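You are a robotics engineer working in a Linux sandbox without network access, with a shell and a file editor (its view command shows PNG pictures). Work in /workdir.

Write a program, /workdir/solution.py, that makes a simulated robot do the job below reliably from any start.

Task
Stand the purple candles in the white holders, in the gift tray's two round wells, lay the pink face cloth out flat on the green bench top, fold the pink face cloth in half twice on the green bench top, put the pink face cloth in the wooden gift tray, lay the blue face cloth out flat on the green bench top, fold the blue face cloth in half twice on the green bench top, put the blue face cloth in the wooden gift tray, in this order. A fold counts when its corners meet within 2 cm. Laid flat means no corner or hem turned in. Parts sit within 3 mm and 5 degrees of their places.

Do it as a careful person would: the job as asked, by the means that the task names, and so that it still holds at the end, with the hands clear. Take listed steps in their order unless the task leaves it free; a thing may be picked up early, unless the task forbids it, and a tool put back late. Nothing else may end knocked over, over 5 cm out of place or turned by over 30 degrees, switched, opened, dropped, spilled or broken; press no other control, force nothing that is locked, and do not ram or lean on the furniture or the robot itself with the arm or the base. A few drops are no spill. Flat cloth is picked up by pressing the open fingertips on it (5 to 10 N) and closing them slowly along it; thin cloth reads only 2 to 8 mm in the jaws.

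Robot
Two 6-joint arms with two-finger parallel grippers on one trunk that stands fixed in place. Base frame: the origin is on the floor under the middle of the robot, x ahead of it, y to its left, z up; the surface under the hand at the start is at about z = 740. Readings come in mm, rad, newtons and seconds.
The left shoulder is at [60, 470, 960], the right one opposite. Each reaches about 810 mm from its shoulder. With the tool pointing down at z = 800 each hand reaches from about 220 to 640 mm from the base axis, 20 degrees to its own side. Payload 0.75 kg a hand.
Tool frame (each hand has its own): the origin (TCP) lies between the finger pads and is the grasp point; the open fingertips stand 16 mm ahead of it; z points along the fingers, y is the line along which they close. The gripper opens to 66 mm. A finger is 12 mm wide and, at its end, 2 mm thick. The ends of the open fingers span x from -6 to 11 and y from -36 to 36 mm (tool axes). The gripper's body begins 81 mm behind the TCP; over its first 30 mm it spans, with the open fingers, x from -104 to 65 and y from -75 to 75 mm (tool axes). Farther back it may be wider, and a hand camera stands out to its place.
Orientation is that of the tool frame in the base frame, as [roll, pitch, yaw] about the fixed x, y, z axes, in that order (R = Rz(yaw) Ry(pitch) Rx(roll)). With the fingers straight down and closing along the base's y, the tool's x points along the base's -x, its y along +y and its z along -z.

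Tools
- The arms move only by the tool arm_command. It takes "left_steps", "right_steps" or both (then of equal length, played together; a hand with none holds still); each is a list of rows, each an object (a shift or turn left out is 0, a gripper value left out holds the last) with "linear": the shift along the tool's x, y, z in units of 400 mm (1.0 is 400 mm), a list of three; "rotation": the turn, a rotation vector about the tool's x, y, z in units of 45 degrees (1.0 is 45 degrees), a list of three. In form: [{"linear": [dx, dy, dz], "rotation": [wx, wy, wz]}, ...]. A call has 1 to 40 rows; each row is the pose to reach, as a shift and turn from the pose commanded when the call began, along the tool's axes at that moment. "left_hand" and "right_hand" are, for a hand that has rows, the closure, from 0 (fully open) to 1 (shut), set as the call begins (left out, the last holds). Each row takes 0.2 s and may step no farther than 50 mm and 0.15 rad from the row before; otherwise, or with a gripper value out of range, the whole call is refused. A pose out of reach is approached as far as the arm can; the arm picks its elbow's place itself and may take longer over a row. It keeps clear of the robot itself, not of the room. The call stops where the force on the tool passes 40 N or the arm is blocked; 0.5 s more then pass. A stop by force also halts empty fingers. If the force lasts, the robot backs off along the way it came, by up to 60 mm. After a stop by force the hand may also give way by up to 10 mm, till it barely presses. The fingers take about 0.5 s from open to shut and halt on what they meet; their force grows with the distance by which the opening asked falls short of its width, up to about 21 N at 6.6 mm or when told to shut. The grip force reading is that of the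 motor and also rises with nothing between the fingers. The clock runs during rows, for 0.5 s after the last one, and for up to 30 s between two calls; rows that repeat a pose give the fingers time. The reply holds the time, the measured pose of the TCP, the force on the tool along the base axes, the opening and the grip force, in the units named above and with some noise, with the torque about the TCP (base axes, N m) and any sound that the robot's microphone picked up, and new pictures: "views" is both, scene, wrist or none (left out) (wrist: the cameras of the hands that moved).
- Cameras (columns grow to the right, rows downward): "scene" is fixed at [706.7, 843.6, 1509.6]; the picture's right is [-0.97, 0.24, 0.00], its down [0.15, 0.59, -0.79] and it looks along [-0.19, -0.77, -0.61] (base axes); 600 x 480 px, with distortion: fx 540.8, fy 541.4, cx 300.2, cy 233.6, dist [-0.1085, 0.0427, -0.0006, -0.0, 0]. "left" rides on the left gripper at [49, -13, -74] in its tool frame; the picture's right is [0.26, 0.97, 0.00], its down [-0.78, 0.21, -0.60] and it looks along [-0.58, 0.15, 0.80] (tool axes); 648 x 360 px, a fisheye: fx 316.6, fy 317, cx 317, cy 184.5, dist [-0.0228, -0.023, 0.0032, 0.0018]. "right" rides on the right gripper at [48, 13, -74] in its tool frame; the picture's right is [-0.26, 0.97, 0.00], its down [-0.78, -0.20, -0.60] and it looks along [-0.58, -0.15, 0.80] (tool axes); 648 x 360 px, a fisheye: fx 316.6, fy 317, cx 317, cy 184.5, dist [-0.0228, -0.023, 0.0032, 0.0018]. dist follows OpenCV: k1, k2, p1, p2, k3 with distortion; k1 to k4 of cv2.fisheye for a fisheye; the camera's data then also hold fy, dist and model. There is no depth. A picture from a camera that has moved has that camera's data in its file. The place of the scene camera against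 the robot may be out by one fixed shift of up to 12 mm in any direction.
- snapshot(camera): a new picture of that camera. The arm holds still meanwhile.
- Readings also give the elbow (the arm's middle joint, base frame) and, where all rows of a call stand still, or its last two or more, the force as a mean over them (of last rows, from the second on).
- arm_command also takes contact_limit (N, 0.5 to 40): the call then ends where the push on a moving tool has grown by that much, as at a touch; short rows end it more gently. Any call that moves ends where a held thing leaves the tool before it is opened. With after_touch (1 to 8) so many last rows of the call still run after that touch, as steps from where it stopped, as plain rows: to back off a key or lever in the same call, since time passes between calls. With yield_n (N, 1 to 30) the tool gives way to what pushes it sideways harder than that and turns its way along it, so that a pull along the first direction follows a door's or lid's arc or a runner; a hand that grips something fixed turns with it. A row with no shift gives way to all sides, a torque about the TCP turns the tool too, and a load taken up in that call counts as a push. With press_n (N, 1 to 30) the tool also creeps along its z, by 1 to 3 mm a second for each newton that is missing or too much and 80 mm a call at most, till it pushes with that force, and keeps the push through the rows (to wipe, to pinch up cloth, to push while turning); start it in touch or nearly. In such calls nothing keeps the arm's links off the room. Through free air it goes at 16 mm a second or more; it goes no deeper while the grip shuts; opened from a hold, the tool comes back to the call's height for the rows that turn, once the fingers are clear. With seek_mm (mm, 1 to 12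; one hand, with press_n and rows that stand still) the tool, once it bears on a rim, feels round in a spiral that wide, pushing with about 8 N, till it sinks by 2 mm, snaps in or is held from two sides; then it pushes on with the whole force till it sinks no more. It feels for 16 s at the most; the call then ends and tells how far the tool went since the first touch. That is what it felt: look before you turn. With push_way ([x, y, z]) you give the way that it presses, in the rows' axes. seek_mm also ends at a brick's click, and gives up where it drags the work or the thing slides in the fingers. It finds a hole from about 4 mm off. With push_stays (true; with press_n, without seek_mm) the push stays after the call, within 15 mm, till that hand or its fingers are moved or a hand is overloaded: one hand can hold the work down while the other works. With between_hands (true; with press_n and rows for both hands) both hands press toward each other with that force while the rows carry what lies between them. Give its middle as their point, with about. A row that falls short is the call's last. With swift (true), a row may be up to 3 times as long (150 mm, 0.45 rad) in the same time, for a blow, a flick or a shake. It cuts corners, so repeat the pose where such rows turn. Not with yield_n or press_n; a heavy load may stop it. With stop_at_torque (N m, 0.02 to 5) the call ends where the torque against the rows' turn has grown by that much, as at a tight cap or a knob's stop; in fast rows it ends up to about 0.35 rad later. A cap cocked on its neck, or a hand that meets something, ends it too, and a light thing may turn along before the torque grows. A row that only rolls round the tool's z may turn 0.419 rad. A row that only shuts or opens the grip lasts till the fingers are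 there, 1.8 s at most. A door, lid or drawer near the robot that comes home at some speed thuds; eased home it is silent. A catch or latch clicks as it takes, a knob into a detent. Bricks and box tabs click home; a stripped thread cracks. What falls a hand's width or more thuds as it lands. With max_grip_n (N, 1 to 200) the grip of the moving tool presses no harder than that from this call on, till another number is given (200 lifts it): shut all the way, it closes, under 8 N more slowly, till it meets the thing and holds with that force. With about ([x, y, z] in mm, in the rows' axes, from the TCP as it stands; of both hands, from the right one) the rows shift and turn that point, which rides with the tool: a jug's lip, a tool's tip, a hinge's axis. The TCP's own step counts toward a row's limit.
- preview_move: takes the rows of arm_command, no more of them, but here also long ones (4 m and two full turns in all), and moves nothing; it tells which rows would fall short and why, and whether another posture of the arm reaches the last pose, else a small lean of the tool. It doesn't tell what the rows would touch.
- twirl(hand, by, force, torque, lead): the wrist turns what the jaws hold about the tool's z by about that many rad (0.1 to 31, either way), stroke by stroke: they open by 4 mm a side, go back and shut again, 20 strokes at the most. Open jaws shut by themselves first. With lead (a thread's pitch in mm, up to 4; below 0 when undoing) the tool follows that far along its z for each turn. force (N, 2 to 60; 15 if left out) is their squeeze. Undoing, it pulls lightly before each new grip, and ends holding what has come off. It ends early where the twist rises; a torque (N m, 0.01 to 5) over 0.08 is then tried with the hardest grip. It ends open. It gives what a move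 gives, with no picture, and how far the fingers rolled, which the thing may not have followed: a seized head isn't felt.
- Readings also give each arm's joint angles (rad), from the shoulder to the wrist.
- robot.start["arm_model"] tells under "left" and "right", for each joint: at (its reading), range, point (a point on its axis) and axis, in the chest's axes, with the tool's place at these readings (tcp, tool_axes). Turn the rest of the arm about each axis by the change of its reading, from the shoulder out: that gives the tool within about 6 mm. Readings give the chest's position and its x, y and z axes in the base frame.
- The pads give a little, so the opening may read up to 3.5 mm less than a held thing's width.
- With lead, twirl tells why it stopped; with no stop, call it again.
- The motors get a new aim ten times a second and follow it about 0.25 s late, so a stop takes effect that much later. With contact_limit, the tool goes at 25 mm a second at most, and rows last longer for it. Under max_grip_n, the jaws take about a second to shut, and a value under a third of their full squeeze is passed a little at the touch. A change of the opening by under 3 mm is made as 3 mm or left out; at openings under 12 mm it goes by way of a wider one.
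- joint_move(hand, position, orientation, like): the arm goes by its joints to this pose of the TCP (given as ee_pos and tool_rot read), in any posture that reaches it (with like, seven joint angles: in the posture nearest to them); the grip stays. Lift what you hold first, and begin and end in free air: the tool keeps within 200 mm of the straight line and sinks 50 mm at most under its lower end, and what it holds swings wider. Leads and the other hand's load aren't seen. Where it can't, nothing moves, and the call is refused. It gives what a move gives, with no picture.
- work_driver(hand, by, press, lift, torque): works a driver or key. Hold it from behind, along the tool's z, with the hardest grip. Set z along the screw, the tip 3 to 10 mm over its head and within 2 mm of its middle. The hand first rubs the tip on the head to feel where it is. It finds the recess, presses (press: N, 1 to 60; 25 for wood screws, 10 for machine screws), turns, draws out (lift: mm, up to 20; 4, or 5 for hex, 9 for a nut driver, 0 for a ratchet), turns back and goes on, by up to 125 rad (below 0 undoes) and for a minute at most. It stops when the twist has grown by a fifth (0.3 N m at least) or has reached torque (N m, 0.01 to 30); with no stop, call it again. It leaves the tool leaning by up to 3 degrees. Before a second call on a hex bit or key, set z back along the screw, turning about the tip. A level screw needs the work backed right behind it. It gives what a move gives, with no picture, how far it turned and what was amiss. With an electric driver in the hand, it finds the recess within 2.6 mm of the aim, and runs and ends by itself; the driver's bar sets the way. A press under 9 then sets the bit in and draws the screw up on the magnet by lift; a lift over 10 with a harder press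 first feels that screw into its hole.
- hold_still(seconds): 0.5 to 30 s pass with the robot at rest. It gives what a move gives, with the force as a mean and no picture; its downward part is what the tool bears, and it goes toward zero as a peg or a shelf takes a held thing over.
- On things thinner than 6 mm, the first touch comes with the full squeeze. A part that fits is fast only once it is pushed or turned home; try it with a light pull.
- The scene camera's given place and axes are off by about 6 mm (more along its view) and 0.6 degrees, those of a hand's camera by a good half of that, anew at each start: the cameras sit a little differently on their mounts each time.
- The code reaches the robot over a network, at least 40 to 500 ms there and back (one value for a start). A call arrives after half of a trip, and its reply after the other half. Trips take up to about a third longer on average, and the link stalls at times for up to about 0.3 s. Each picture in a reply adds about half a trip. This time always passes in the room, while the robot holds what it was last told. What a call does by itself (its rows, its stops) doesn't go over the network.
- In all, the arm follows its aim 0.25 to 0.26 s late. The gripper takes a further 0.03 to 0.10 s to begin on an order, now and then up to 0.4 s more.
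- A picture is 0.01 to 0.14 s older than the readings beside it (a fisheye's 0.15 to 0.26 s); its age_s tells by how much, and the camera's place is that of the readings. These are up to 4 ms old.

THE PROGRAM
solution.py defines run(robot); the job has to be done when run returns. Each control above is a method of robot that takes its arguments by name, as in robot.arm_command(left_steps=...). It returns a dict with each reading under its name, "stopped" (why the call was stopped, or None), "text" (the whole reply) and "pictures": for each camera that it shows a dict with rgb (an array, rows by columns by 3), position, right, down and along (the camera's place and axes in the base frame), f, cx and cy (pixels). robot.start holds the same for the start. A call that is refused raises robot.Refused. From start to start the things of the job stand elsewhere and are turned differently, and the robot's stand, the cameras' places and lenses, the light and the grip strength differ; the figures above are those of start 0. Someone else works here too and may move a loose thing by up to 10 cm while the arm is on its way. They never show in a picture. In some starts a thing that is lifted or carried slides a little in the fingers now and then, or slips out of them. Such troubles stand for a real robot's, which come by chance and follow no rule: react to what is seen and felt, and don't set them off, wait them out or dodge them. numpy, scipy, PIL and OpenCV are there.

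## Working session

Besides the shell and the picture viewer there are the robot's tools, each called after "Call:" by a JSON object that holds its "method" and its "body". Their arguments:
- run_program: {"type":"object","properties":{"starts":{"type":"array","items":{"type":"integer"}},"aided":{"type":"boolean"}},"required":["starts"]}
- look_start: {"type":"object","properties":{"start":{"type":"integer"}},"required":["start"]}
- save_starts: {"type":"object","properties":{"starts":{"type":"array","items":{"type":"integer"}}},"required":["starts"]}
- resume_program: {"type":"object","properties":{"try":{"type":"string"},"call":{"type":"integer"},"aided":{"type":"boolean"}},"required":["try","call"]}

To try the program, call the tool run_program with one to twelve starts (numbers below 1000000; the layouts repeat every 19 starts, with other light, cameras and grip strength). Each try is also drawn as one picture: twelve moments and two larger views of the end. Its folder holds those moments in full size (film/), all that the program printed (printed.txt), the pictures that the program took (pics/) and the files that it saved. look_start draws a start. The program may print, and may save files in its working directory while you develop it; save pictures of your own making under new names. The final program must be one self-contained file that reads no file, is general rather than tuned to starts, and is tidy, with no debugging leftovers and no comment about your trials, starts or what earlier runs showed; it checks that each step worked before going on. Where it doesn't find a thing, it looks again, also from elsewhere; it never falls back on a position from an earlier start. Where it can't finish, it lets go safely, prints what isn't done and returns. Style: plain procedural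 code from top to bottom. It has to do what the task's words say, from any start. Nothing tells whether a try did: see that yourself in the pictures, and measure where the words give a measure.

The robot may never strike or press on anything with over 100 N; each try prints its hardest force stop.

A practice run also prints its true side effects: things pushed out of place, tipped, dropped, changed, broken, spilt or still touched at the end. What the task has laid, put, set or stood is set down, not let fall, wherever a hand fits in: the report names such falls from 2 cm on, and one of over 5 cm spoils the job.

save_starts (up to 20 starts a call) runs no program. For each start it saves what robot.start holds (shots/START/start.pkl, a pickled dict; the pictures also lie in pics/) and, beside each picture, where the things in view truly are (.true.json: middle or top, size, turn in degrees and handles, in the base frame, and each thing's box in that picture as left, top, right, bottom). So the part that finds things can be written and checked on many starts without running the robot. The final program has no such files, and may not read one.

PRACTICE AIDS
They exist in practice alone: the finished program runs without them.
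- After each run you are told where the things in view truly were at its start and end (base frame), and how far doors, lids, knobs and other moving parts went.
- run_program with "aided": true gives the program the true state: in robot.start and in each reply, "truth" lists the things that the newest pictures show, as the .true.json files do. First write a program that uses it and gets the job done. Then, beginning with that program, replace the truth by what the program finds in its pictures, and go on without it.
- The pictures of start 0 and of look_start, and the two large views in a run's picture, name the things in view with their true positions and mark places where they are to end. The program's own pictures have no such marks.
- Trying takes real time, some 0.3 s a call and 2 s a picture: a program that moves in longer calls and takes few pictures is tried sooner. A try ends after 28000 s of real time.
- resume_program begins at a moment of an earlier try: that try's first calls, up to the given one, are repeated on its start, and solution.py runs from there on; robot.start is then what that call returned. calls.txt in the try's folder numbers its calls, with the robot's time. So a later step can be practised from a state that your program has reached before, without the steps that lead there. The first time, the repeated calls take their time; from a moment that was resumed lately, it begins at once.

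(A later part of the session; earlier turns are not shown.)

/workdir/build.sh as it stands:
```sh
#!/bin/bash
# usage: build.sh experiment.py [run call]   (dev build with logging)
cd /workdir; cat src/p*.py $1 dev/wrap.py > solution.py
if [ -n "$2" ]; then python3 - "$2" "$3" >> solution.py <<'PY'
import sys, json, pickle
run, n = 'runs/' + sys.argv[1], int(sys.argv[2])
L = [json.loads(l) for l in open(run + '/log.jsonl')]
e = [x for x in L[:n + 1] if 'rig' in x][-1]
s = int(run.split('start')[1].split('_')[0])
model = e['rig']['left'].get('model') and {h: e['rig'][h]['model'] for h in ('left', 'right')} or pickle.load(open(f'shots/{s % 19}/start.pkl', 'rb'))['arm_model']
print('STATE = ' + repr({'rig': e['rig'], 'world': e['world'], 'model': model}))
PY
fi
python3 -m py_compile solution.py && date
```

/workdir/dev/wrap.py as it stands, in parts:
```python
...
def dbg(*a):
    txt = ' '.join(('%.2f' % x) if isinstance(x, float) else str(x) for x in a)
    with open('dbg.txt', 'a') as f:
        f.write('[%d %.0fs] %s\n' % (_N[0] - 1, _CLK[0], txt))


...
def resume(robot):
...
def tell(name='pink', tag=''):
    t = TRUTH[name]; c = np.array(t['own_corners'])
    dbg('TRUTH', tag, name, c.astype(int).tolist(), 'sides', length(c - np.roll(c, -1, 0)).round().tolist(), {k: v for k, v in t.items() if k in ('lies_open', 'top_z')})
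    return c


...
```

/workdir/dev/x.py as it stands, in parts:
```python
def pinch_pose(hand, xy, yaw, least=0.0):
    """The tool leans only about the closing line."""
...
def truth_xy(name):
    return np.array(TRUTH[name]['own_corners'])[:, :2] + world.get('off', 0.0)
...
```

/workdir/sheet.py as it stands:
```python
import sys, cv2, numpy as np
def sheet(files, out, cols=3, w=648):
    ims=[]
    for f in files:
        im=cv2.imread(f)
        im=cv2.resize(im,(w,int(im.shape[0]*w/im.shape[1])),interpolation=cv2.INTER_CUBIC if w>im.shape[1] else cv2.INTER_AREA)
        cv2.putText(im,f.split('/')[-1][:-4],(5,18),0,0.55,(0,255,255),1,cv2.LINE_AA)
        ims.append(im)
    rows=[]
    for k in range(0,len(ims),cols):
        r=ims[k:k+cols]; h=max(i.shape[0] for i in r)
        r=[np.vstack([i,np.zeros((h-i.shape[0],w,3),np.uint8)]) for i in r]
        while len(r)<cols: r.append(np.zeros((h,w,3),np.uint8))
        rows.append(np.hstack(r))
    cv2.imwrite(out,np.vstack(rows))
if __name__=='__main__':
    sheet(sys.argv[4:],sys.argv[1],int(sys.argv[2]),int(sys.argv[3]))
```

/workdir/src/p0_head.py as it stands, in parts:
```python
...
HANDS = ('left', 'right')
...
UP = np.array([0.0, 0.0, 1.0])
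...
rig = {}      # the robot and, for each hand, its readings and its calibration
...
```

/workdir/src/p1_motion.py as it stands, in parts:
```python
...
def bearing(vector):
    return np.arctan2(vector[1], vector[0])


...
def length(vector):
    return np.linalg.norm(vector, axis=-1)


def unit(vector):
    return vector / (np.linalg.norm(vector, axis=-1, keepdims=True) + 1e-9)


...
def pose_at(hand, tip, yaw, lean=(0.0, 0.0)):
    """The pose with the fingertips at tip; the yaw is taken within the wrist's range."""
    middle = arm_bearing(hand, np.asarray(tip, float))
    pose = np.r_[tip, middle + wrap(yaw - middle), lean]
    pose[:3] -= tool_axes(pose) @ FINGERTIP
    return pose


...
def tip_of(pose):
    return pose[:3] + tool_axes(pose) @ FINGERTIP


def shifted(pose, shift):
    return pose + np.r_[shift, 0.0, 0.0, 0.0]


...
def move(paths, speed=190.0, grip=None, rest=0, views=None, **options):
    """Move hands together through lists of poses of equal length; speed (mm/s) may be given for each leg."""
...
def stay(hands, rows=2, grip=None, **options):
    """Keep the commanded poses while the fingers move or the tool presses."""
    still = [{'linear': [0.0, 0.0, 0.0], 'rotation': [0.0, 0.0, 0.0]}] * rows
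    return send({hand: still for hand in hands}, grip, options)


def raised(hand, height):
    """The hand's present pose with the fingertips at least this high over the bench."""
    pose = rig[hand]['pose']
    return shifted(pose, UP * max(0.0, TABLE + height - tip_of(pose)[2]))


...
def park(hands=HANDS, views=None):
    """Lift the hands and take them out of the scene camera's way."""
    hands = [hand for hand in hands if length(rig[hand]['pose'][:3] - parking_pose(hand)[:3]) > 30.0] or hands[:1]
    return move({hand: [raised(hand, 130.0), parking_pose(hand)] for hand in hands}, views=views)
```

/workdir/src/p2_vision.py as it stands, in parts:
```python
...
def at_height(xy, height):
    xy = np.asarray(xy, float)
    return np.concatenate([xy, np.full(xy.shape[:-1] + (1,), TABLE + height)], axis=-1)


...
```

View /workdir/view/a.png

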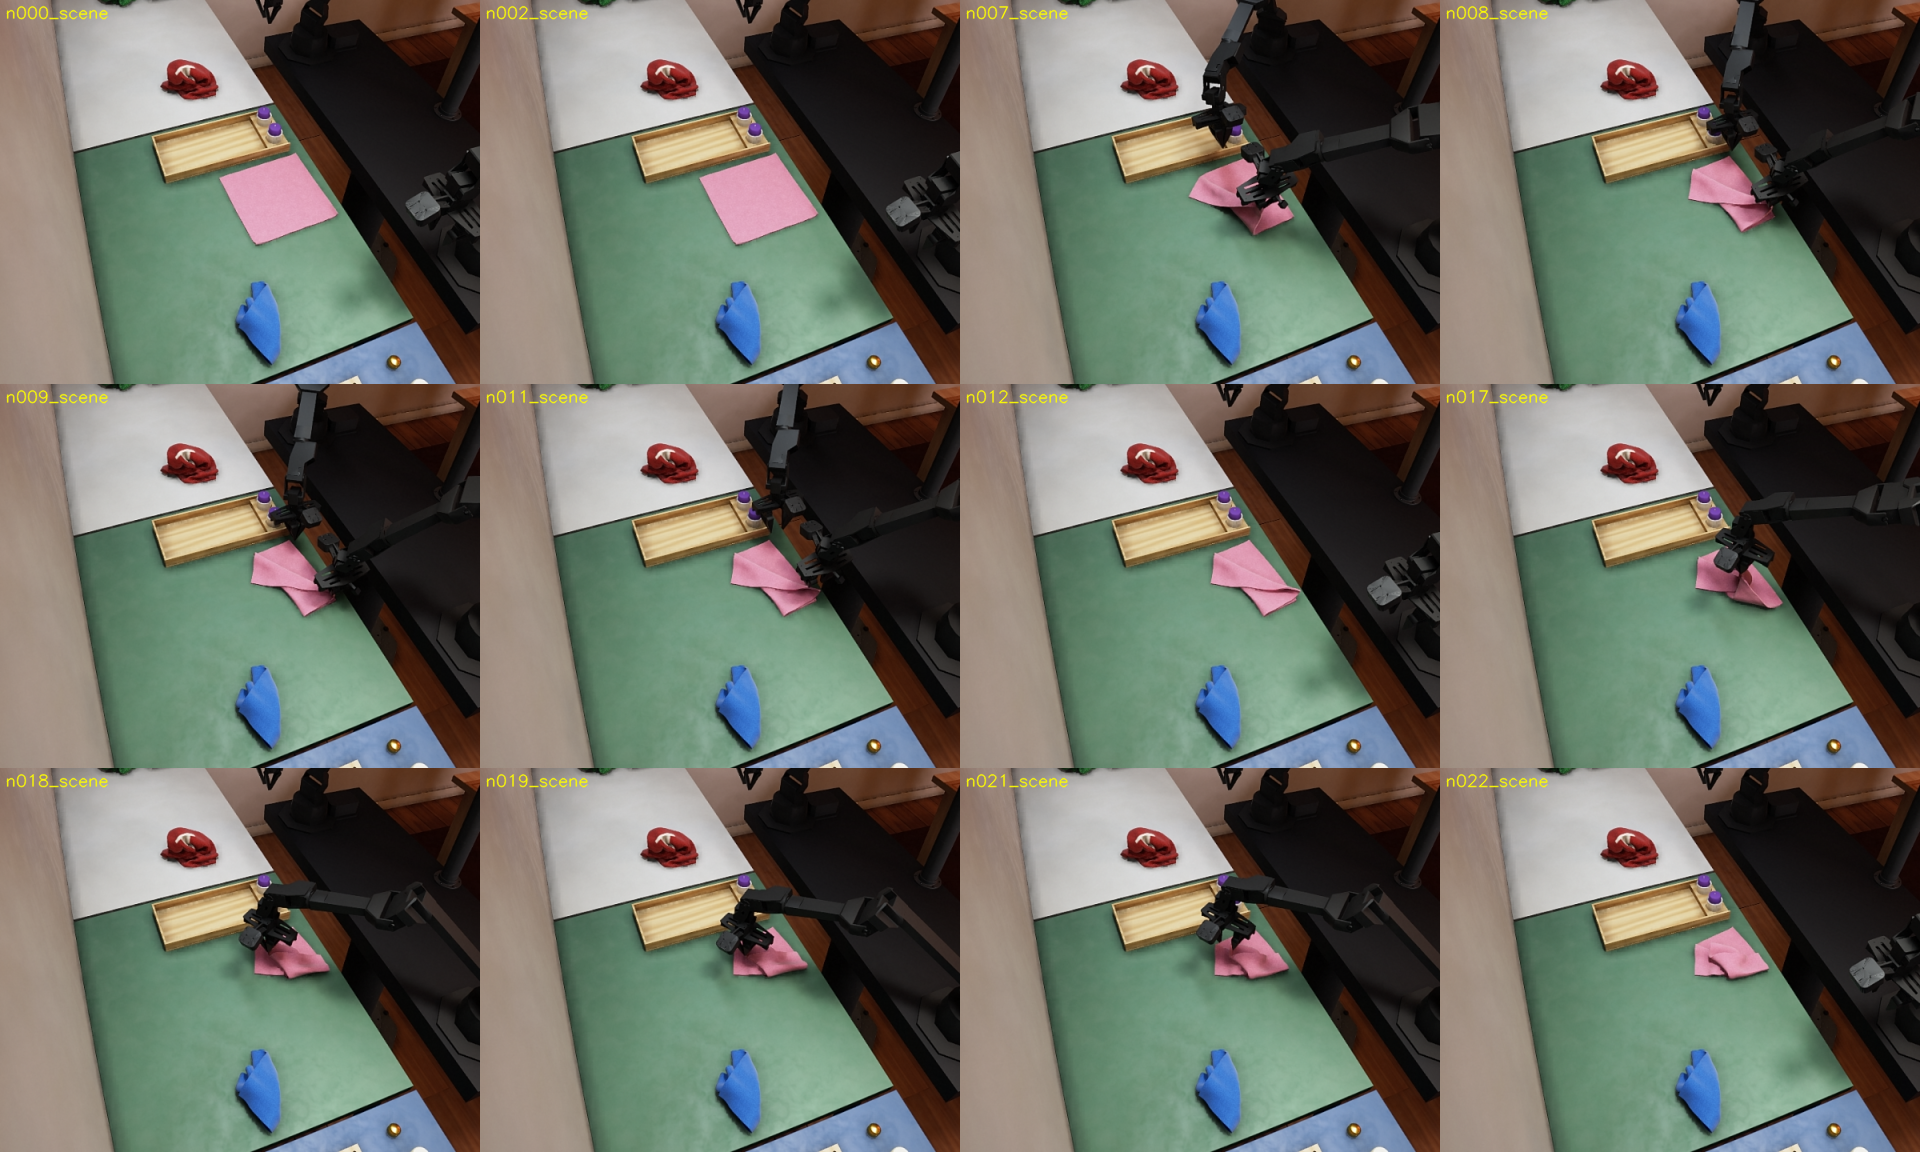

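```bash
cd /workdir; R=runs/013_start2; python3 sheet.py view/a.png 3 600 $R/n004_right.png $R/n005_right.png $R/n006_right.png $R/n004_left.png $R/n005_left.png $R/n006_left.png $R/n009_left.png $R/n011_left.png $R/n016_left.png; python3 - <<'EOF'
import json
L=[json.loads(l) for l in open('runs/013_start2/log.jsonl')]
for n in (4,5,6):
    e=L[n]; print(n, e['right_ee_pos'], e['right_tool_rot'], e['right_wrist_force'], e['right_torque'], e['right_width'], e['left_ee_pos'], e['left_torque'])
EOF
```

```text
4 [534.0, -56.3, 785.9] [3.105, 0.44, -1.517] [5.0, 3.4, 2.7] [-0.26, 0.21, 0.15] 40.2 [519.8, 179.2, 786.3] [0.22, 0.14, -0.08]
5 [539.5, -50.6, 760.2] [3.124, 0.445, -1.511] [-11.2, -8.6, 5.0] [-0.2, 0.24, 0.16] 40.2 [519.7, 175.7, 758.3] [0.27, 0.51, -0.1]
6 [540.2, -49.4, 760.4] [3.127, 0.45, -1.511] [-1.6, -0.9, 3.8] [-0.28, 0.21, 0.13] 0.0 [518.8, 171.3, 758.2] [0.01, -0.15, -0.01]
```

View /workdir/view/a.png

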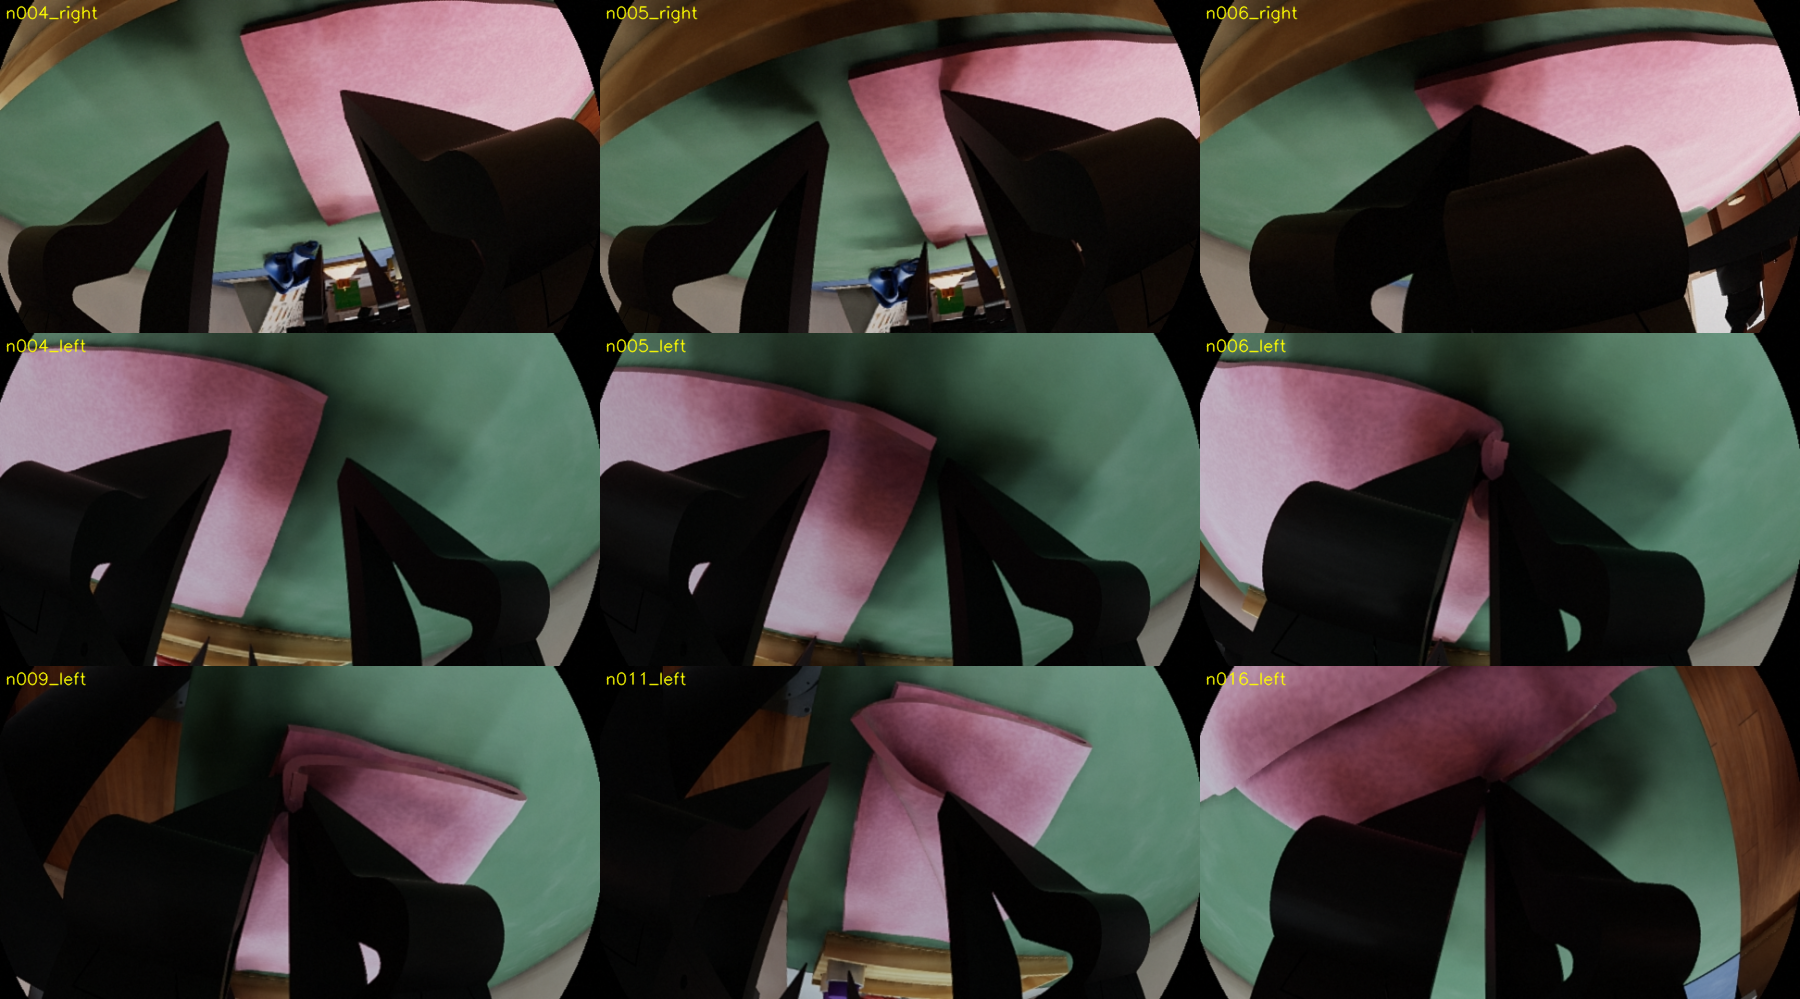

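```bash
cd /workdir; cat >> dev/c0.py <<'EOF'


def pinch2(grasps, opening=40.0, roll=0.0, press=None, depth=0.0, least=0.2, slow=False, views='wrist'):
    """grasps: hand -> (xy, yaw, inward)"""
    poses = {}
    for h, (xy, yaw, inward) in grasps.items():
        p = pinch_pose(h, xy, yaw, least)
        poses[h] = pose_at(h, at_height(xy, roll * opening / 2), yaw, p[4:] + roll * inward)
    up = lambda z: {h: [shifted(p, UP * z)] for h, p in poses.items()}
    far = max(length(rig[h]['pose'][:2] - poses[h][:2]) for h in poses) > 40
    move({h: [raised(h, 90.0 if far else 30.0), shifted(p, UP * (90.0 if far else 30.0)), shifted(p, UP * 25.0)] for h, p in poses.items()}, grip=opening, rest=1)
    r = move({h: [shifted(p, UP * 12.0), shifted(p, UP * -depth)] for h, p in poses.items()}, speed=[100.0, 40.0], rest=1)
    txt = {h: '%s down %s F %s' % (h, tip_of(rig[h]['pose']) - at_height(grasps[h][0], 0), r[h + '_wrist_force']) for h in poses}
    opt = {'press_n': press} if press else {}
    if press:
        r = stay(list(poses), 6, **opt)
        for h in poses: txt[h] += ' pressed %s F %s' % (tip_of(rig[h]['pose']) - at_height(grasps[h][0], 0), r[h + '_wrist_force'])
    if slow: opt['max_grip_n'] = 200
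    r = stay(list(poses), 4, grip=0.0, views=views, **opt)
    for h in poses: dbg(txt[h], 'closed', tip_of(rig[h]['pose']) - at_height(grasps[h][0], 0), r[h + '_wrist_force'], 'W', rig[h]['width'])
    return poses
EOF
cat dev/c0.py > dev/x.py; cat >> dev/x.py <<'EOF'
def run(robot):
    resume(robot)
    park(views='scene'); tell()
    for far, opening, inset, roll, press, depth in [(1, 40, 10, 0.0, 6, -4), (1, 40, 10, 0.14, None, 3), (1, 30, 3, 0.17, 6, -4), (1, 40, 0, 0.14, 6, -4), (1, 30, 3, 0.3, None, 3),
                                                    (0, 40, 10, 0.0, 6, -4), (0, 30, 3, 0.17, 4, -4), (0, 30, 3, 0.3, None, 3)]:
        dbg('--- far', far, 'opening', opening, 'inset', inset, 'roll', roll, 'press', press, 'depth', depth)
        c = truth_xy('pink')
        ir, il = (0, 3) if far else (1, 2)
        r, l = c[ir], c[il]
        h = unit(l - r); n = np.array([-h[1], h[0]]) * (1 if far else -1)
        poses = pinch2({'left': (l - 17 * h + inset * n, bearing(-h), n), 'right': (r + 17 * h + inset * n, bearing(h), n)}, opening, roll, press, depth, views=None)
        move({k: [shifted(p, np.r_[n * 8, 35.0])] for k, p in poses.items()}, rest=2, views='wrist')
        c = np.array(TRUTH['pink']['own_corners'])
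        dbg('   lifted', [(rig[k]['width'], c[i] - tip_of(rig[k]['pose'])) for k, i in (('left', il), ('right', ir))])
        move({k: [shifted(p, np.r_[-n * 5, 6.0])] for k, p in poses.items()}, speed=80.0)
        stay(HANDS, 2, grip=40.0)
        move({k: [raised(k, 40.0)] for k in HANDS}, rest=1, views='wrist'); tell()
EOF
./build.sh dev/x.py 012_start2 14
```

```text
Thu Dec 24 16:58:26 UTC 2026
```

Call:
{"method": "resume_program", "body": {"try": "012_start2", "call": 145, "aided": true}}

```text
start 2: the program ran to its end; ended at 295 s after 6 calls; force stops 0; side effects: spa cloth pink is still touched; picture: runs/014_start2/film.png
truly, at the start (base frame, mm): white votive holder middle [308.0, 42.0, 764.0], turned 18.0 degrees; purple votive candle middle [405.0, 85.0, 774.0], turned -106.0 degrees; white votive holder middle [488.0, 143.0, 764.0], turned 86.0 degrees; purple votive candle middle [314.0, 142.0, 774.0], turned -60.0 degrees; pink face cloth middle [415.0, 354.0, 757.0], its own corners [[428.0, 440.0, 743.0], [383.0, 326.0, 743.0], [424.0, 343.0, 773.0], [509.0, 442.0, 743.0]], 39% lying open; green bench top top [599.0, 95.0, 740.0], turned -90.0 degrees; wooden gift tray top [526.0, -190.0, 745.0], turned -90.0 degrees; blue face cloth middle [601.0, 400.0, 767.0], its own corners [[591.0, 471.0, 743.0], [598.0, 367.0, 743.0], [560.0, 294.0, 743.0], [654.0, 396.0, 772.0]], 20% lying open; wooden gift tray middle [494.0, -190.0, 757.0], turned -90.0 degrees
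truly, at the end (base frame, mm): white votive holder middle [334.0, -228.0, 769.0], turned -46.0 degrees; purple votive candle middle [335.0, -229.0, 785.0], turned -170.0 degrees; white votive holder middle [333.0, -144.0, 769.0], turned 6.0 degrees; purple votive candle middle [333.0, -145.0, 785.0], turned -126.0 degrees; pink face cloth middle [412.0, 61.0, 743.0], its own corners [[551.0, -54.0, 743.0], [293.0, -77.0, 748.0], [279.0, 181.0, 752.0], [529.0, 192.0, 750.0]], 100% lying open; green bench top top [599.0, 95.0, 740.0], turned -90.0 degrees; blue face cloth middle [601.0, 400.0, 767.0], its own corners [[591.0, 471.0, 743.0], [598.0, 367.0, 743.0], [560.0, 294.0, 743.0], [654.0, 396.0, 772.0]], 20% lying open; wooden gift tray middle [498.0, -188.0, 757.0], turned -90.0 degrees; lantern knob middle [359.0, 590.0, 754.0], turned 90.0 degrees
ws=None)
  File "solution.py", line 930, in pinch2
    r = stay(list(poses), 4, grip=0.0, views=views, **opt)
  File "solution.py", line 229, in stay
    return send({hand: still for hand in hands}, grip, options)
  File "solution.py", line 192, in send
    reply = take_readings(rig['robot'].arm_command(**options))
                          ~~~~~~~~~~~~~~~~~~~~~~~~^^^^^^^^^^^
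  File "solution.py", line 1001, in call
    r = getattr(self._r, name)(**kw)
    return self._answer()
           ~~~~~~~~~~~~^^
Refused: views must be both, scene, wrist or none

real 17 s
```

```bash
cd /workdir; R=$(ls -d runs/* | tail -1); echo $R; cut -c1-250 $R/dbg.txt; cat > dev/crop.py <<'EOF'
import sys, cv2, numpy as np
cols=int(sys.argv[1]); ims=[]
for f in sys.argv[2:]:
    im=cv2.imread(f)[10:230,190:460]; im=np.clip(255*(im/255.)**0.65,0,255).astype(np.uint8)
    cv2.putText(im,f.split('/')[-1][:-4],(3,210),0,.45,(0,255,255),1); ims.append(im)
while len(ims)%cols: ims.append(ims[0]*0)
cv2.imwrite('/workdir/view/a.png',np.vstack([np.hstack(ims[k:k+cols]) for k in range(0,len(ims),cols)]))
EOF
python3 dev/crop.py 4 $(for n in $(grep lifted $R/dbg.txt | sed 's/\[\([0-9]*\) .*/\1/'); do printf "$R/n%03d_left.png $R/n%03d_right.png " $n $n; done)
```

```text
runs/014_start2
[2 286s] TRUTH  pink [[545, -62, 743], [287, -75, 746], [280, 182, 752], [530, 192, 750]] sides [258.0, 257.0, 250.0, 255.0] {'top_z': 752.0, 'lies_open': 1.0}
[2 286s] --- far 1 opening 40 inset 10 roll 0.00 press 6 depth -4
[5 295s] Traceback (most recent call last):
  File "solution.py", line 1035, in run
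    _run(_Proxy(robot))
    ~~~~^^^^^^^^^^^^^^^
  File "solution.py", line 943, in run
    poses = pinch2({'left': (l - 17 * h + inset * n, bearing(-h), n), 'right': (r + 17 * h + inset * n, bearing(h), n)}, opening, roll, press, depth, views=None)
  File "solution.py", line 930, in pinch2
    r = stay(list(poses), 4, grip=0.0, views=views, **opt)
  File "solution.py", line 229, in stay
    return send({hand: still for hand in hands}, grip, options)
  File "solution.py", line 192, in send
    reply = take_readings(rig['robot'].arm_command(**options))
                          ~~~~~~~~~~~~~~~~~~~~~~~~^^^^^^^^^^^
  File "solution.py", line 1001, in call
    r = getattr(self._r, name)(**kw)
    return self._answer()
           ~~~~~~~~~~~~^^
Refused: views must be both, scene, wrist or none

Traceback (most recent call last):
  File "/workdir/dev/crop.py", line 7, in <module>
    cv2.imwrite('/workdir/view/a.png',np.vstack([np.hstack(ims[k:k+cols]) for k in range(0,len(ims),cols)]))
                                      ~~~~~~~~~^^^^^^^^^^^^^^^^^^^^^^^^^^^^^^^^^^^^^^^^^^^^^^^^^^^^^^^^^^^^
    return _nx.concatenate(arrs, 0, dtype=dtype, casting=casting)
           ~~~~~~~~~~~~~~~^^^^^^^^^^^^^^^^^^^^^^^^^^^^^^^^^^^^^^^
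ValueError: need at least one array to concatenate
```

View /workdir/view/a.png

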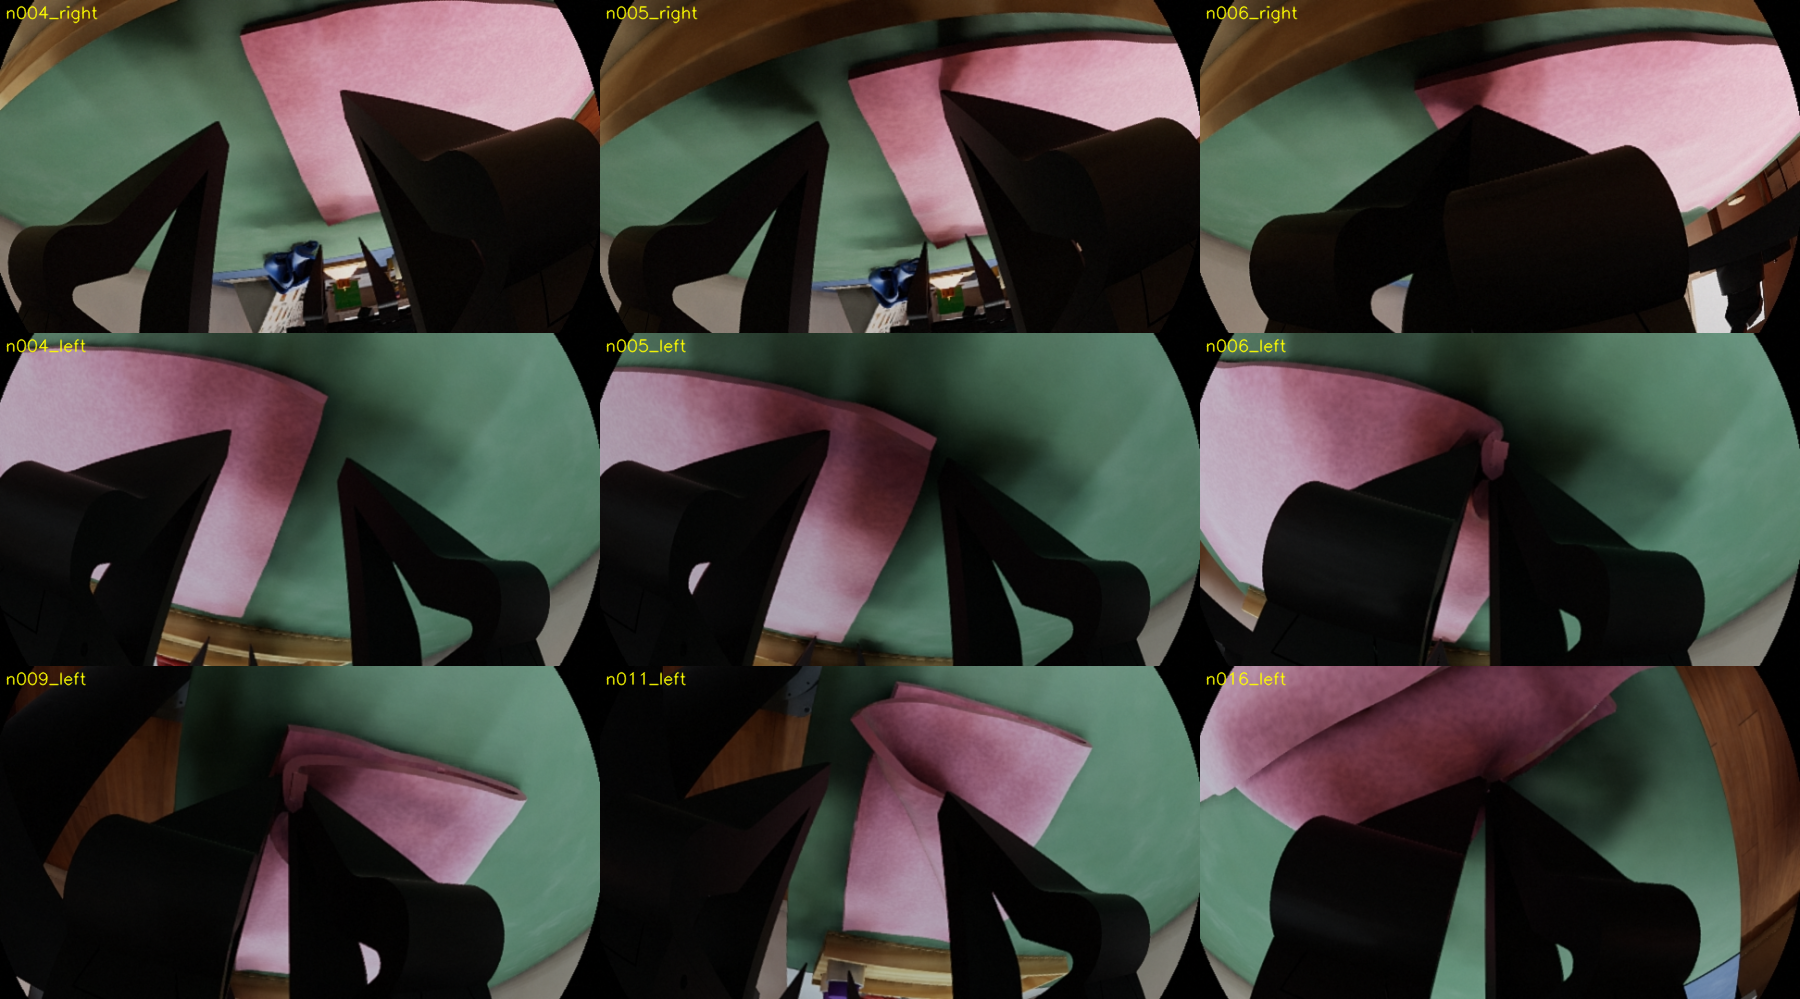

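```bash
cd /workdir; sed -i "s/depth, views=None)/depth, views='none')/" dev/x.py; ./build.sh dev/x.py 012_start2 14
```

```text
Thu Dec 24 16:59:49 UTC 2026
```

Call:
{"method": "resume_program", "body": {"try": "012_start2", "call": 145, "aided": true}}

```text
start 2: the program ran to its end; ended at 380 s after 63 calls; force stops 0; side effects: none; picture: runs/015_start2/film.png
truly, at the start (base frame, mm): white votive holder middle [308.0, 42.0, 764.0], turned 18.0 degrees; purple votive candle middle [405.0, 85.0, 774.0], turned -106.0 degrees; white votive holder middle [488.0, 143.0, 764.0], turned 86.0 degrees; purple votive candle middle [314.0, 142.0, 774.0], turned -60.0 degrees; pink face cloth middle [415.0, 354.0, 757.0], its own corners [[428.0, 440.0, 743.0], [383.0, 326.0, 743.0], [424.0, 343.0, 773.0], [509.0, 442.0, 743.0]], 39% lying open; green bench top top [599.0, 95.0, 740.0], turned -90.0 degrees; wooden gift tray top [526.0, -190.0, 745.0], turned -90.0 degrees; blue face cloth middle [601.0, 400.0, 767.0], its own corners [[591.0, 471.0, 743.0], [598.0, 367.0, 743.0], [560.0, 294.0, 743.0], [654.0, 396.0, 772.0]], 20% lying open; wooden gift tray middle [494.0, -190.0, 757.0], turned -90.0 degrees
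truly, at the end (base frame, mm): white votive holder middle [334.0, -228.0, 769.0], turned -46.0 degrees; purple votive candle middle [335.0, -229.0, 785.0], turned -170.0 degrees; white votive holder middle [333.0, -144.0, 769.0], turned 6.0 degrees; purple votive candle middle [333.0, -145.0, 785.0], turned -126.0 degrees; pink face cloth middle [403.0, 54.0, 743.0], its own corners [[525.0, -74.0, 743.0], [272.0, -72.0, 750.0], [278.0, 182.0, 748.0], [531.0, 182.0, 746.0]], 100% lying open; green bench top top [599.0, 95.0, 740.0], turned -90.0 degrees; wooden gift tray top [530.0, -188.0, 745.0], turned -90.0 degrees; blue face cloth middle [601.0, 400.0, 767.0], its own corners [[591.0, 471.0, 743.0], [598.0, 367.0, 743.0], [560.0, 294.0, 743.0], [654.0, 396.0, 772.0]], 20% lying open; wooden gift tray middle [498.0, -188.0, 757.0], turned -90.0 degrees; lantern knob middle [359.0, 590.0, 754.0], turned 90.0 degrees
real 184 s
```

```bash
cd /workdir; R=$(ls -d runs/* | tail -1); echo $R; cut -c1-250 $R/dbg.txt | sed 's/array//g; s/  */ /g'; python3 dev/crop.py 4 $(for n in $(grep lifted $R/dbg.txt | sed 's/\[\([0-9]*\) .*/\1/'); do printf "$R/n%03d_left.png $R/n%03d_right.png " $n $n; done)
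```

```text
runs/015_start2
[2 286s] TRUTH pink [[545, -62, 743], [287, -75, 746], [280, 182, 752], [530, 192, 750]] sides [258.0, 257.0, 250.0, 255.0] {'top_z': 752.0, 'lies_open': 1.0}
[2 286s] --- far 1 opening 40 inset 10 roll 0.00 press 6 depth -4
[6 297s] left down [ 1.7 -0.2 7.7] F [-1.8, 1.0, 8.8] pressed [ 2. -0.3 7.5] F [-3.2, 1.6, 11.4] closed [ 2.1 -1.5 7.5] [-6.3, 2.7, 9.3] W 4.20
[6 297s] right down [2.5 0.2 5.6] F [0.9, 0.5, 2.8] pressed [6.2 5.1 2.7] F [-13.3, -11.5, 10.0] closed [3.6 9. 2.5] [-14.6, -10.4, 10.5] W 3.60
[7 298s] lifted [(3.9, ([-1.6, 16.6, 1.8])), (3.6, ([ 3.8, -12.3, -0.6]))]
[10 302s] TRUTH pink [[566, -56, 743], [309, -73, 746], [301, 185, 752], [548, 193, 747]] sides [258.0, 258.0, 247.0, 250.0] {'top_z': 752.0, 'lies_open': 0.99}
[10 302s] --- far 1 opening 40 inset 10 roll 0.14 press None depth 3
[13 307s] left down [ 1. -3. 29.5] F [-17.0, 8.4, 3.1] closed [ 1. -3.4 29.8] [-17.4, 7.3, 1.8] W 0.00
[13 307s] right down [-7.2 -3.4 42. ] F [7.0, 3.4, 1.8] closed [-6.8 -3.2 42.1] [-7.3, -3.6, 2.3] W 0.00
[14 308s] lifted [(0.0, ([ 14.7, 18. , -17.8])), (0.0, ([ 17.7, -12.3, -39.1]))]
[17 312s] TRUTH pink [[566, -56, 743], [309, -73, 746], [301, 185, 752], [548, 193, 747]] sides [258.0, 258.0, 247.0, 250.0] {'top_z': 752.0, 'lies_open': 0.99}
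[17 312s] --- far 1 opening 30 inset 3 roll 0.17 press 6 depth -4
[21 317s] left down [ 0.2 0.5 24.3] F [-19.2, 9.2, 2.7] pressed [ 0.4 0.2 17.6] F [-8.8, 4.5, 4.0] closed [-0.3 -0.6 9.2] [-18.0, 9.6, 3.7] W 0.00
[21 317s] right down [-12.9 -5. 44.7] F [2.3, 0.8, 3.6] pressed [-13.3 -5.4 39.3] F [3.7, 1.8, 3.8] closed [-15.1 -2.4 36.8] [4.0, 1.2, 2.6] W 0.00
[22 318s] lifted [(0.0, ([ 4. , 19. , -7.7])), (0.0, ([ 19.4, -14.3, -33.5]))]
[25 322s] TRUTH pink [[566, -56, 743], [309, -73, 746], [301, 185, 752], [548, 194, 746]] sides [258.0, 258.0, 247.0, 251.0] {'top_z': 752.0, 'lies_open': 1.0}
[25 322s] --- far 1 opening 40 inset 0 roll 0.14 press 6 depth -4
[25 322s] NO REACH right [564.8 -39. ] 1.64
[29 327s] left down [ 1.1 -0.7 35.3] F [3.0, -0.6, 1.6] pressed [ 3.6 -1.7 31.4] F [4.6, -1.7, 2.6] closed [ 2.9 -2.2 24.5] [2.3, 0.3, 3.3] W 0.00
[29 327s] right down [-18.3 -2.5 39.6] F [6.2, 4.3, 1.0] pressed [-17.5 -2.3 37.8] F [-3.5, -2.5, 3.0] closed [-18.6 0.4 36.9] [0.7, -0.4, 3.8] W 0.00
[30 328s] lifted [(0.0, ([ 5.8, 18.6, -12.4])), (0.0, ([ 19.8, -17.4, -33.6]))]
[33 332s] TRUTH pink [[566, -56, 743], [309, -73, 746], [301, 185, 752], [548, 194, 746]] sides [258.0, 258.0, 247.0, 251.0] {'top_z': 752.0, 'lies_open': 1.0}
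[33 332s] --- far 1 opening 30 inset 3 roll 0.30 press None depth 3
[36 336s] left down [ 2.1 0.7 27.4] F [-21.9, 9.7, 2.3] closed [ 2.6 0.2 27.8] [-22.0, 10.2, 2.3] W 0.00
[36 336s] right down [-18.1 -1.3 40.6] F [-14.3, -6.1, 2.1] closed [-18.3 -0.7 40.6] [1.9, 1.0, 0.8] W 0.00
[37 337s] lifted [(0.0, ([ 6.1, 16.9, -21.5])), (0.0, ([ 22.4, -15.4, -40.3]))]
[40 342s] TRUTH pink [[566, -56, 743], [309, -73, 746], [301, 185, 752], [548, 194, 746]] sides [258.0, 258.0, 247.0, 251.0] {'top_z': 752.0, 'lies_open': 1.0}
[40 342s] --- far 0 opening 40 inset 10 roll 0.00 press 6 depth -4
[44 351s] left down [3.1 0. 7. ] F [-6.7, 5.6, 9.4] pressed [ 4. -0.7 6.8] F [-6.1, 5.3, 8.5] closed [ 6.9 -0.4 7.5] [-3.1, 3.2, 10.8] W 4.20
[44 351s] right down [ 2.3 -1.5 4.4] F [0.5, 1.2, 3.7] pressed [ 3.3 -0.3 1.8] F [-1.2, -1.0, 9.6] closed [ 6.6 -0.7 2.5] [-2.9, -4.8, 10.0] W 3.00
[45 352s] lifted [(2.7, ([-4.3, 15.6, 6.5])), (3.0, ([ -1.1, -12.7, 13.4]))]
[48 356s] TRUTH pink [[533, -73, 743], [283, -71, 743], [294, 182, 751], [541, 183, 746]] sides [250.0, 253.0, 247.0, 256.0] {'top_z': 752.0, 'lies_open': 0.99}
[48 356s] --- far 0 opening 30 inset 3 roll 0.17 press 4 depth -4
[52 364s] left down [-0.5 0. 7.4] F [1.4, -0.7, 7.2] pressed [-0.5 0.1 7.3] F [-0.1, 0.0, 8.8] closed [-0.8 -0.1 6.9] [-2.9, 4.0, 10.0] W 2.30
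[52 364s] right down [ 0.3 -1.5 6.6] F [-1.4, -1.4, 3.9] pressed [ 0.4 -1.5 2.8] F [-4.8, -8.3, 9.1] closed [1.1 0.5 4. ] [-2.0, -1.4, 9.5] W 3.10
[53 365s] lifted [(2.3, ([-4.2, 15.5, -3.7])), (2.3, ([ -3.7, -11.8, 6.9]))]
[56 369s] TRUTH pink [[525, -74, 743], [272, -72, 750], [278, 182, 748], [531, 182, 746]] sides [253.0, 254.0, 253.0, 256.0] {'top_z': 751.0, 'lies_open': 1.0}
[56 369s] --- far 0 opening 30 inset 3 roll 0.30 press None depth 3
[59 374s] left down [ 1.8 -2.9 32.6] F [1.5, -1.2, 3.8] closed [ 1.4 -2.2 31.6] [-0.6, 2.4, 2.3] W 0.00
[59 374s] right down [ 1.8 -0.7 26.2] F [0.3, -0.9, 5.5] closed [ 1.7 -1.1 25.6] [-0.5, -1.9, 3.7] W 0.00
[60 376s] lifted [(0.0, ([ -6.1, 14.2, -30.8])), (0.0, ([-10.3, -16.8, -29.4]))]
[63 380s] TRUTH pink [[525, -74, 743], [272, -72, 750], [278, 182, 748], [531, 182, 746]] sides [253.0, 254.0, 253.0, 256.0] {'top_z': 751.0, 'lies_open': 1.0}
```

```bash
cd /workdir; python3 - <<'EOF'
import json, numpy as np
L=[json.loads(l) for l in open('runs/015_start2/log.jsonl')]
for n in list(range(10,15))+list(range(55,61)):
    e=L[n]; print(n, e['clock'], {k:v for k,v in e['kw'].items()}, e.get('stopped'))
    for h in ('left','right'): print('    ', e[h+'_ee_pos'], e[h+'_tool_rot'], e[h+'_joint angles'], np.round(np.array(e['last'][h+'_steps']['linear'])*400,1), np.round(np.array(e['last'][h+'_steps']['rotation'])*.785,2))
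print(L[12].keys())
EOF
ls runs/015_start2 | grep -v "^n0"
```

```text
10 302.0 {'views': 'wrist', 'left_steps': 2, 'right_steps': 2} None
     [523.0, 182.9, 785.1] [-3.14, 0.162, 1.597] [0.504, 0.827, 0.0, 1.218, 0.164, 1.021, -1.122] [ -6.9   1.3 -40. ] [-0.01 -0.   -0.  ]
     [541.5, -56.9, 784.3] [3.095, 0.431, -1.534] [0.59, 1.171, 0.0, 0.59, 0.417, 1.216, -1.143] [-15.6   0.3 -33.2] [0.01 0.   0.  ]
11 303.8 {'left_steps': 6, 'left_hand': 0.3939393939393939, 'right_steps': 6, 'right_hand': 0.3939393939393939} None
     [534.2, 178.0, 789.0] [-3.067, 0.171, 1.607] [0.485, 0.909, 0.0, 1.042, 0.201, 1.176, -1.133] [ 1.2 10.6 21.5] [ 0.15  0.   -0.03]
     [555.2, -54.1, 800.4] [3.049, 0.592, -1.546] [0.534, 1.223, 0.0, 0.482, 0.588, 1.265, -1.222] [ -0.1 -19.   13. ] [-0.13 -0.3   0.02]
12 304.8 {'left_steps': 5, 'right_steps': 5} None
     [539.2, 176.2, 780.1] [-3.032, 0.167, 1.611] [0.48, 0.974, 0.0, 0.949, 0.211, 1.237, -1.131] [ 5.4 12.6 33.5] [ 0.05  0.   -0.01]
     [551.5, -52.6, 796.1] [3.035, 0.604, -1.543] [0.534, 1.229, 0.0, 0.494, 0.607, 1.264, -1.241] [27.  -9.7 43.5] [-0.09 -0.13  0.01]
13 306.7 {'views': 'none', 'left_steps': 4, 'left_hand': 1.0, 'right_steps': 4, 'right_hand': 1.0} None
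     [539.3, 175.9, 780.4] [-3.028, 0.169, 1.614] [0.478, 0.976, 0.0, 0.944, 0.213, 1.243, -1.129] [0. 0. 0.] [0. 0. 0.]
     [551.9, -52.5, 796.2] [3.037, 0.609, -1.539] [0.534, 1.23, 0.0, 0.489, 0.613, 1.265, -1.246] [0. 0. 0.] [0. 0. 0.]
14 307.6 {'views': 'wrist', 'left_steps': 4, 'right_steps': 4} None
     [532.7, 178.8, 775.3] [-3.005, 0.159, 1.619] [0.478, 0.976, 0.0, 0.965, 0.216, 1.246, -1.129] [ -0.  -14.3 -14.1] [ 0.02  0.01 -0.01]
     [552.3, -53.6, 796.0] [3.027, 0.635, -1.546] [0.524, 1.227, 0.0, 0.508, 0.646, 1.257, -1.269] [ 5.9 -1.   7.6] [-0.08 -0.11  0.02]
55 368.3 {'left_steps': 2, 'left_hand': 0.3939393939393939, 'right_steps': 2, 'right_hand': 0.3939393939393939} None
     [283.3, 169.8, 759.6] [2.957, 0.162, 1.471] [0.949, 0.408, 0.0, 2.201, -0.117, 0.291, -0.599] [0. 0. 0.] [0. 0. 0.]
     [281.3, -57.5, 765.6] [-2.969, 0.155, -1.586] [1.117, 0.593, 0.0, 1.78, -0.173, 0.562, -0.288] [0. 0. 0.] [0. 0. 0.]
56 369.4 {'views': 'wrist', 'left_steps': 2, 'right_steps': 2} None
     [282.3, 171.3, 787.1] [2.96, 0.157, 1.473] [0.949, 0.323, 0.0, 2.201, -0.094, 0.384, -0.621] [ -8.6   8.9 -37.2] [-0.01 -0.01 -0.  ]
     [279.6, -58.5, 792.1] [-2.965, 0.155, -1.588] [1.122, 0.529, 0.0, 1.784, -0.168, 0.623, -0.291] [ -8.  -7. -39.] [ 0.   -0.02  0.  ]
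57 371.5 {'left_steps': 5, 'left_hand': 0.5454545454545454, 'right_steps': 5, 'right_hand': 0.5454545454545454} None
     [274.8, 165.7, 782.8] [2.808, 0.175, 1.47] [1.047, 0.323, 0.0, 2.278, -0.7, 0.267, 0.056] [  1.3 -14.   13.2] [-0.13  0.01  0.  ]
     [273.2, -57.5, 785.6] [-2.833, 0.15, -1.551] [1.19, 0.531, 0.0, 1.84, -0.438, 0.559, -0.026] [ 4.2 10.2 15.8] [ 0.12  0.01 -0.03]
58 372.5 {'left_steps': 4, 'right_steps': 4} None
     [274.7, 166.0, 782.5] [2.808, 0.173, 1.468] [1.047, 0.323, 0.0, 2.278, -0.702, 0.267, 0.056] [ 3.  -6.  27.8] [-0.    0.   -0.01]
     [274.8, -58.2, 781.3] [-2.835, 0.15, -1.559] [1.187, 0.539, 0.0, 1.84, -0.443, 0.55, -0.019] [ 1.6  7.3 26.7] [ 0.   -0.    0.01]
59 374.2 {'views': 'none', 'left_steps': 4, 'left_hand': 1.0, 'right_steps': 4, 'right_hand': 1.0} None
     [274.3, 166.6, 781.5] [2.811, 0.169, 1.47] [1.047, 0.325, 0.0, 2.278, -0.695, 0.269, 0.051] [0. 0. 0.] [0. 0. 0.]
     [274.7, -58.6, 780.7] [-2.834, 0.15, -1.56] [1.187, 0.541, 0.0, 1.84, -0.443, 0.55, -0.017] [0. 0. 0.] [0. 0. 0.]
60 375.5 {'views': 'wrist', 'left_steps': 3, 'right_steps': 3} None
     [276.7, 171.5, 788.8] [2.832, 0.155, 1.475] [1.028, 0.298, 0.0, 2.271, -0.546, 0.307, -0.115] [ -1.6  13.8 -12.3] [-0.   -0.   -0.01]
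     [280.0, -57.5, 794.5] [-2.84, 0.145, -1.557] [1.175, 0.518, 0.0, 1.819, -0.403, 0.588, -0.077] [ -9.1 -18.4 -21.4] [ 0.01 -0.02  0.01]
dict_keys(['stopped', 'clock', 'left_ee_pos', 'left_tool_rot', 'left_wrist_force', 'left_torque', 'left_width', 'left_grip_force', 'left_joint angles', 'left_elbow', 'right_ee_pos', 'right_tool_rot', 'right_wrist_force', 'right_torque', 'right_width', 'right_grip_force', 'right_joint angles', 'right_elbow', 'right hand out of reach, approached as far as the arm can', "left joints allow a turn about the tool's z of", "right joints allow a turn about the tool's z of", 'chest position', 'chest axes', 'truth', 'call', 'real', 'kw', 'last', 'pics'])
calls.txt
dbg.txt
film
film.png
log.jsonl
pics
printed.txt
solution.py
```

```bash
cd /workdir; python3 - <<'EOF'
import json, numpy as np
L=[json.loads(l) for l in open('runs/015_start2/log.jsonl')]
base=set(L[7].keys())
for n,e in enumerate(L):
    x={k:e[k] for k in e if k not in base and k not in('rig','world','truth')}
    if x and n in (11,12,57,58,59,60): print(n,x)
m=L[7]['rig']['left']['model']
for k,v in m.items(): print(k,np.round(v,3).tolist())
EOF
```

```text
11 {'right hand out of reach, approached as far as the arm can': 'row 3 (row 3: joint 2 at its end (1 is at the shoulder); short by 5.0 mm and 0.052 rad)'}
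12 {'right hand out of reach, approached as far as the arm can': 'row 1 (row 1: joint 2 at its end (1 is at the shoulder); short by 17.0 mm and 0.07 rad)'}
58 {'left hand out of reach, approached as far as the arm can': "row 1 (row 1: the arm would meet the robot's body; short by 17.0 mm and 0.017 rad)", 'right hand out of reach, approached as far as the arm can': "row 1 (row 1: the arm would meet the robot's body; short by 9.0 mm and 0.0 rad)"}
59 {'left_mean force': [-0.59, 1.28, 2.21], 'right_mean force': [-0.05, -2.03, 4.39]}
at [0.682, 0.008, 0.0, 1.576, -0.002, 1.572, 0.678]
range [[-3.054, 3.054], [-1.815, 1.222], [0.0, 0.0], [0.035, 3.107], [-3.054, 3.054], [-1.833, 2.199], [-3.054, 3.054]]
point [[60.0, 470.0, -48.0], [60.0, 470.0, 0.0], [60.0, 470.0, 0.0], [108.2, 430.9, 299.5], [263.5, 304.9, 296.7], [341.1, 241.9, 295.4], [340.0, 243.0, 190.6]]
axis [[0.0, 0.0, -1.0], [0.63, 0.776, 0.0], [0.0, 0.0, 0.0], [0.63, 0.776, 0.0], [-0.776, 0.63, 0.014], [0.63, 0.776, 0.002], [0.011, -0.011, 1.0]]Traceback (most recent call last):
  File "<stdin>", line 8, in <module>
    return _wrapfunc(a, 'round', decimals=decimals, out=out)
    return _wrapit(obj, method, *args, **kwds)
    result = getattr(arr, method)(*args, **kwds)
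numpy._core._exceptions._UFuncOutputCastingError: Cannot cast ufunc 'multiply' output from dtype('float64') to dtype('bool') with casting rule 'same_kind'
```

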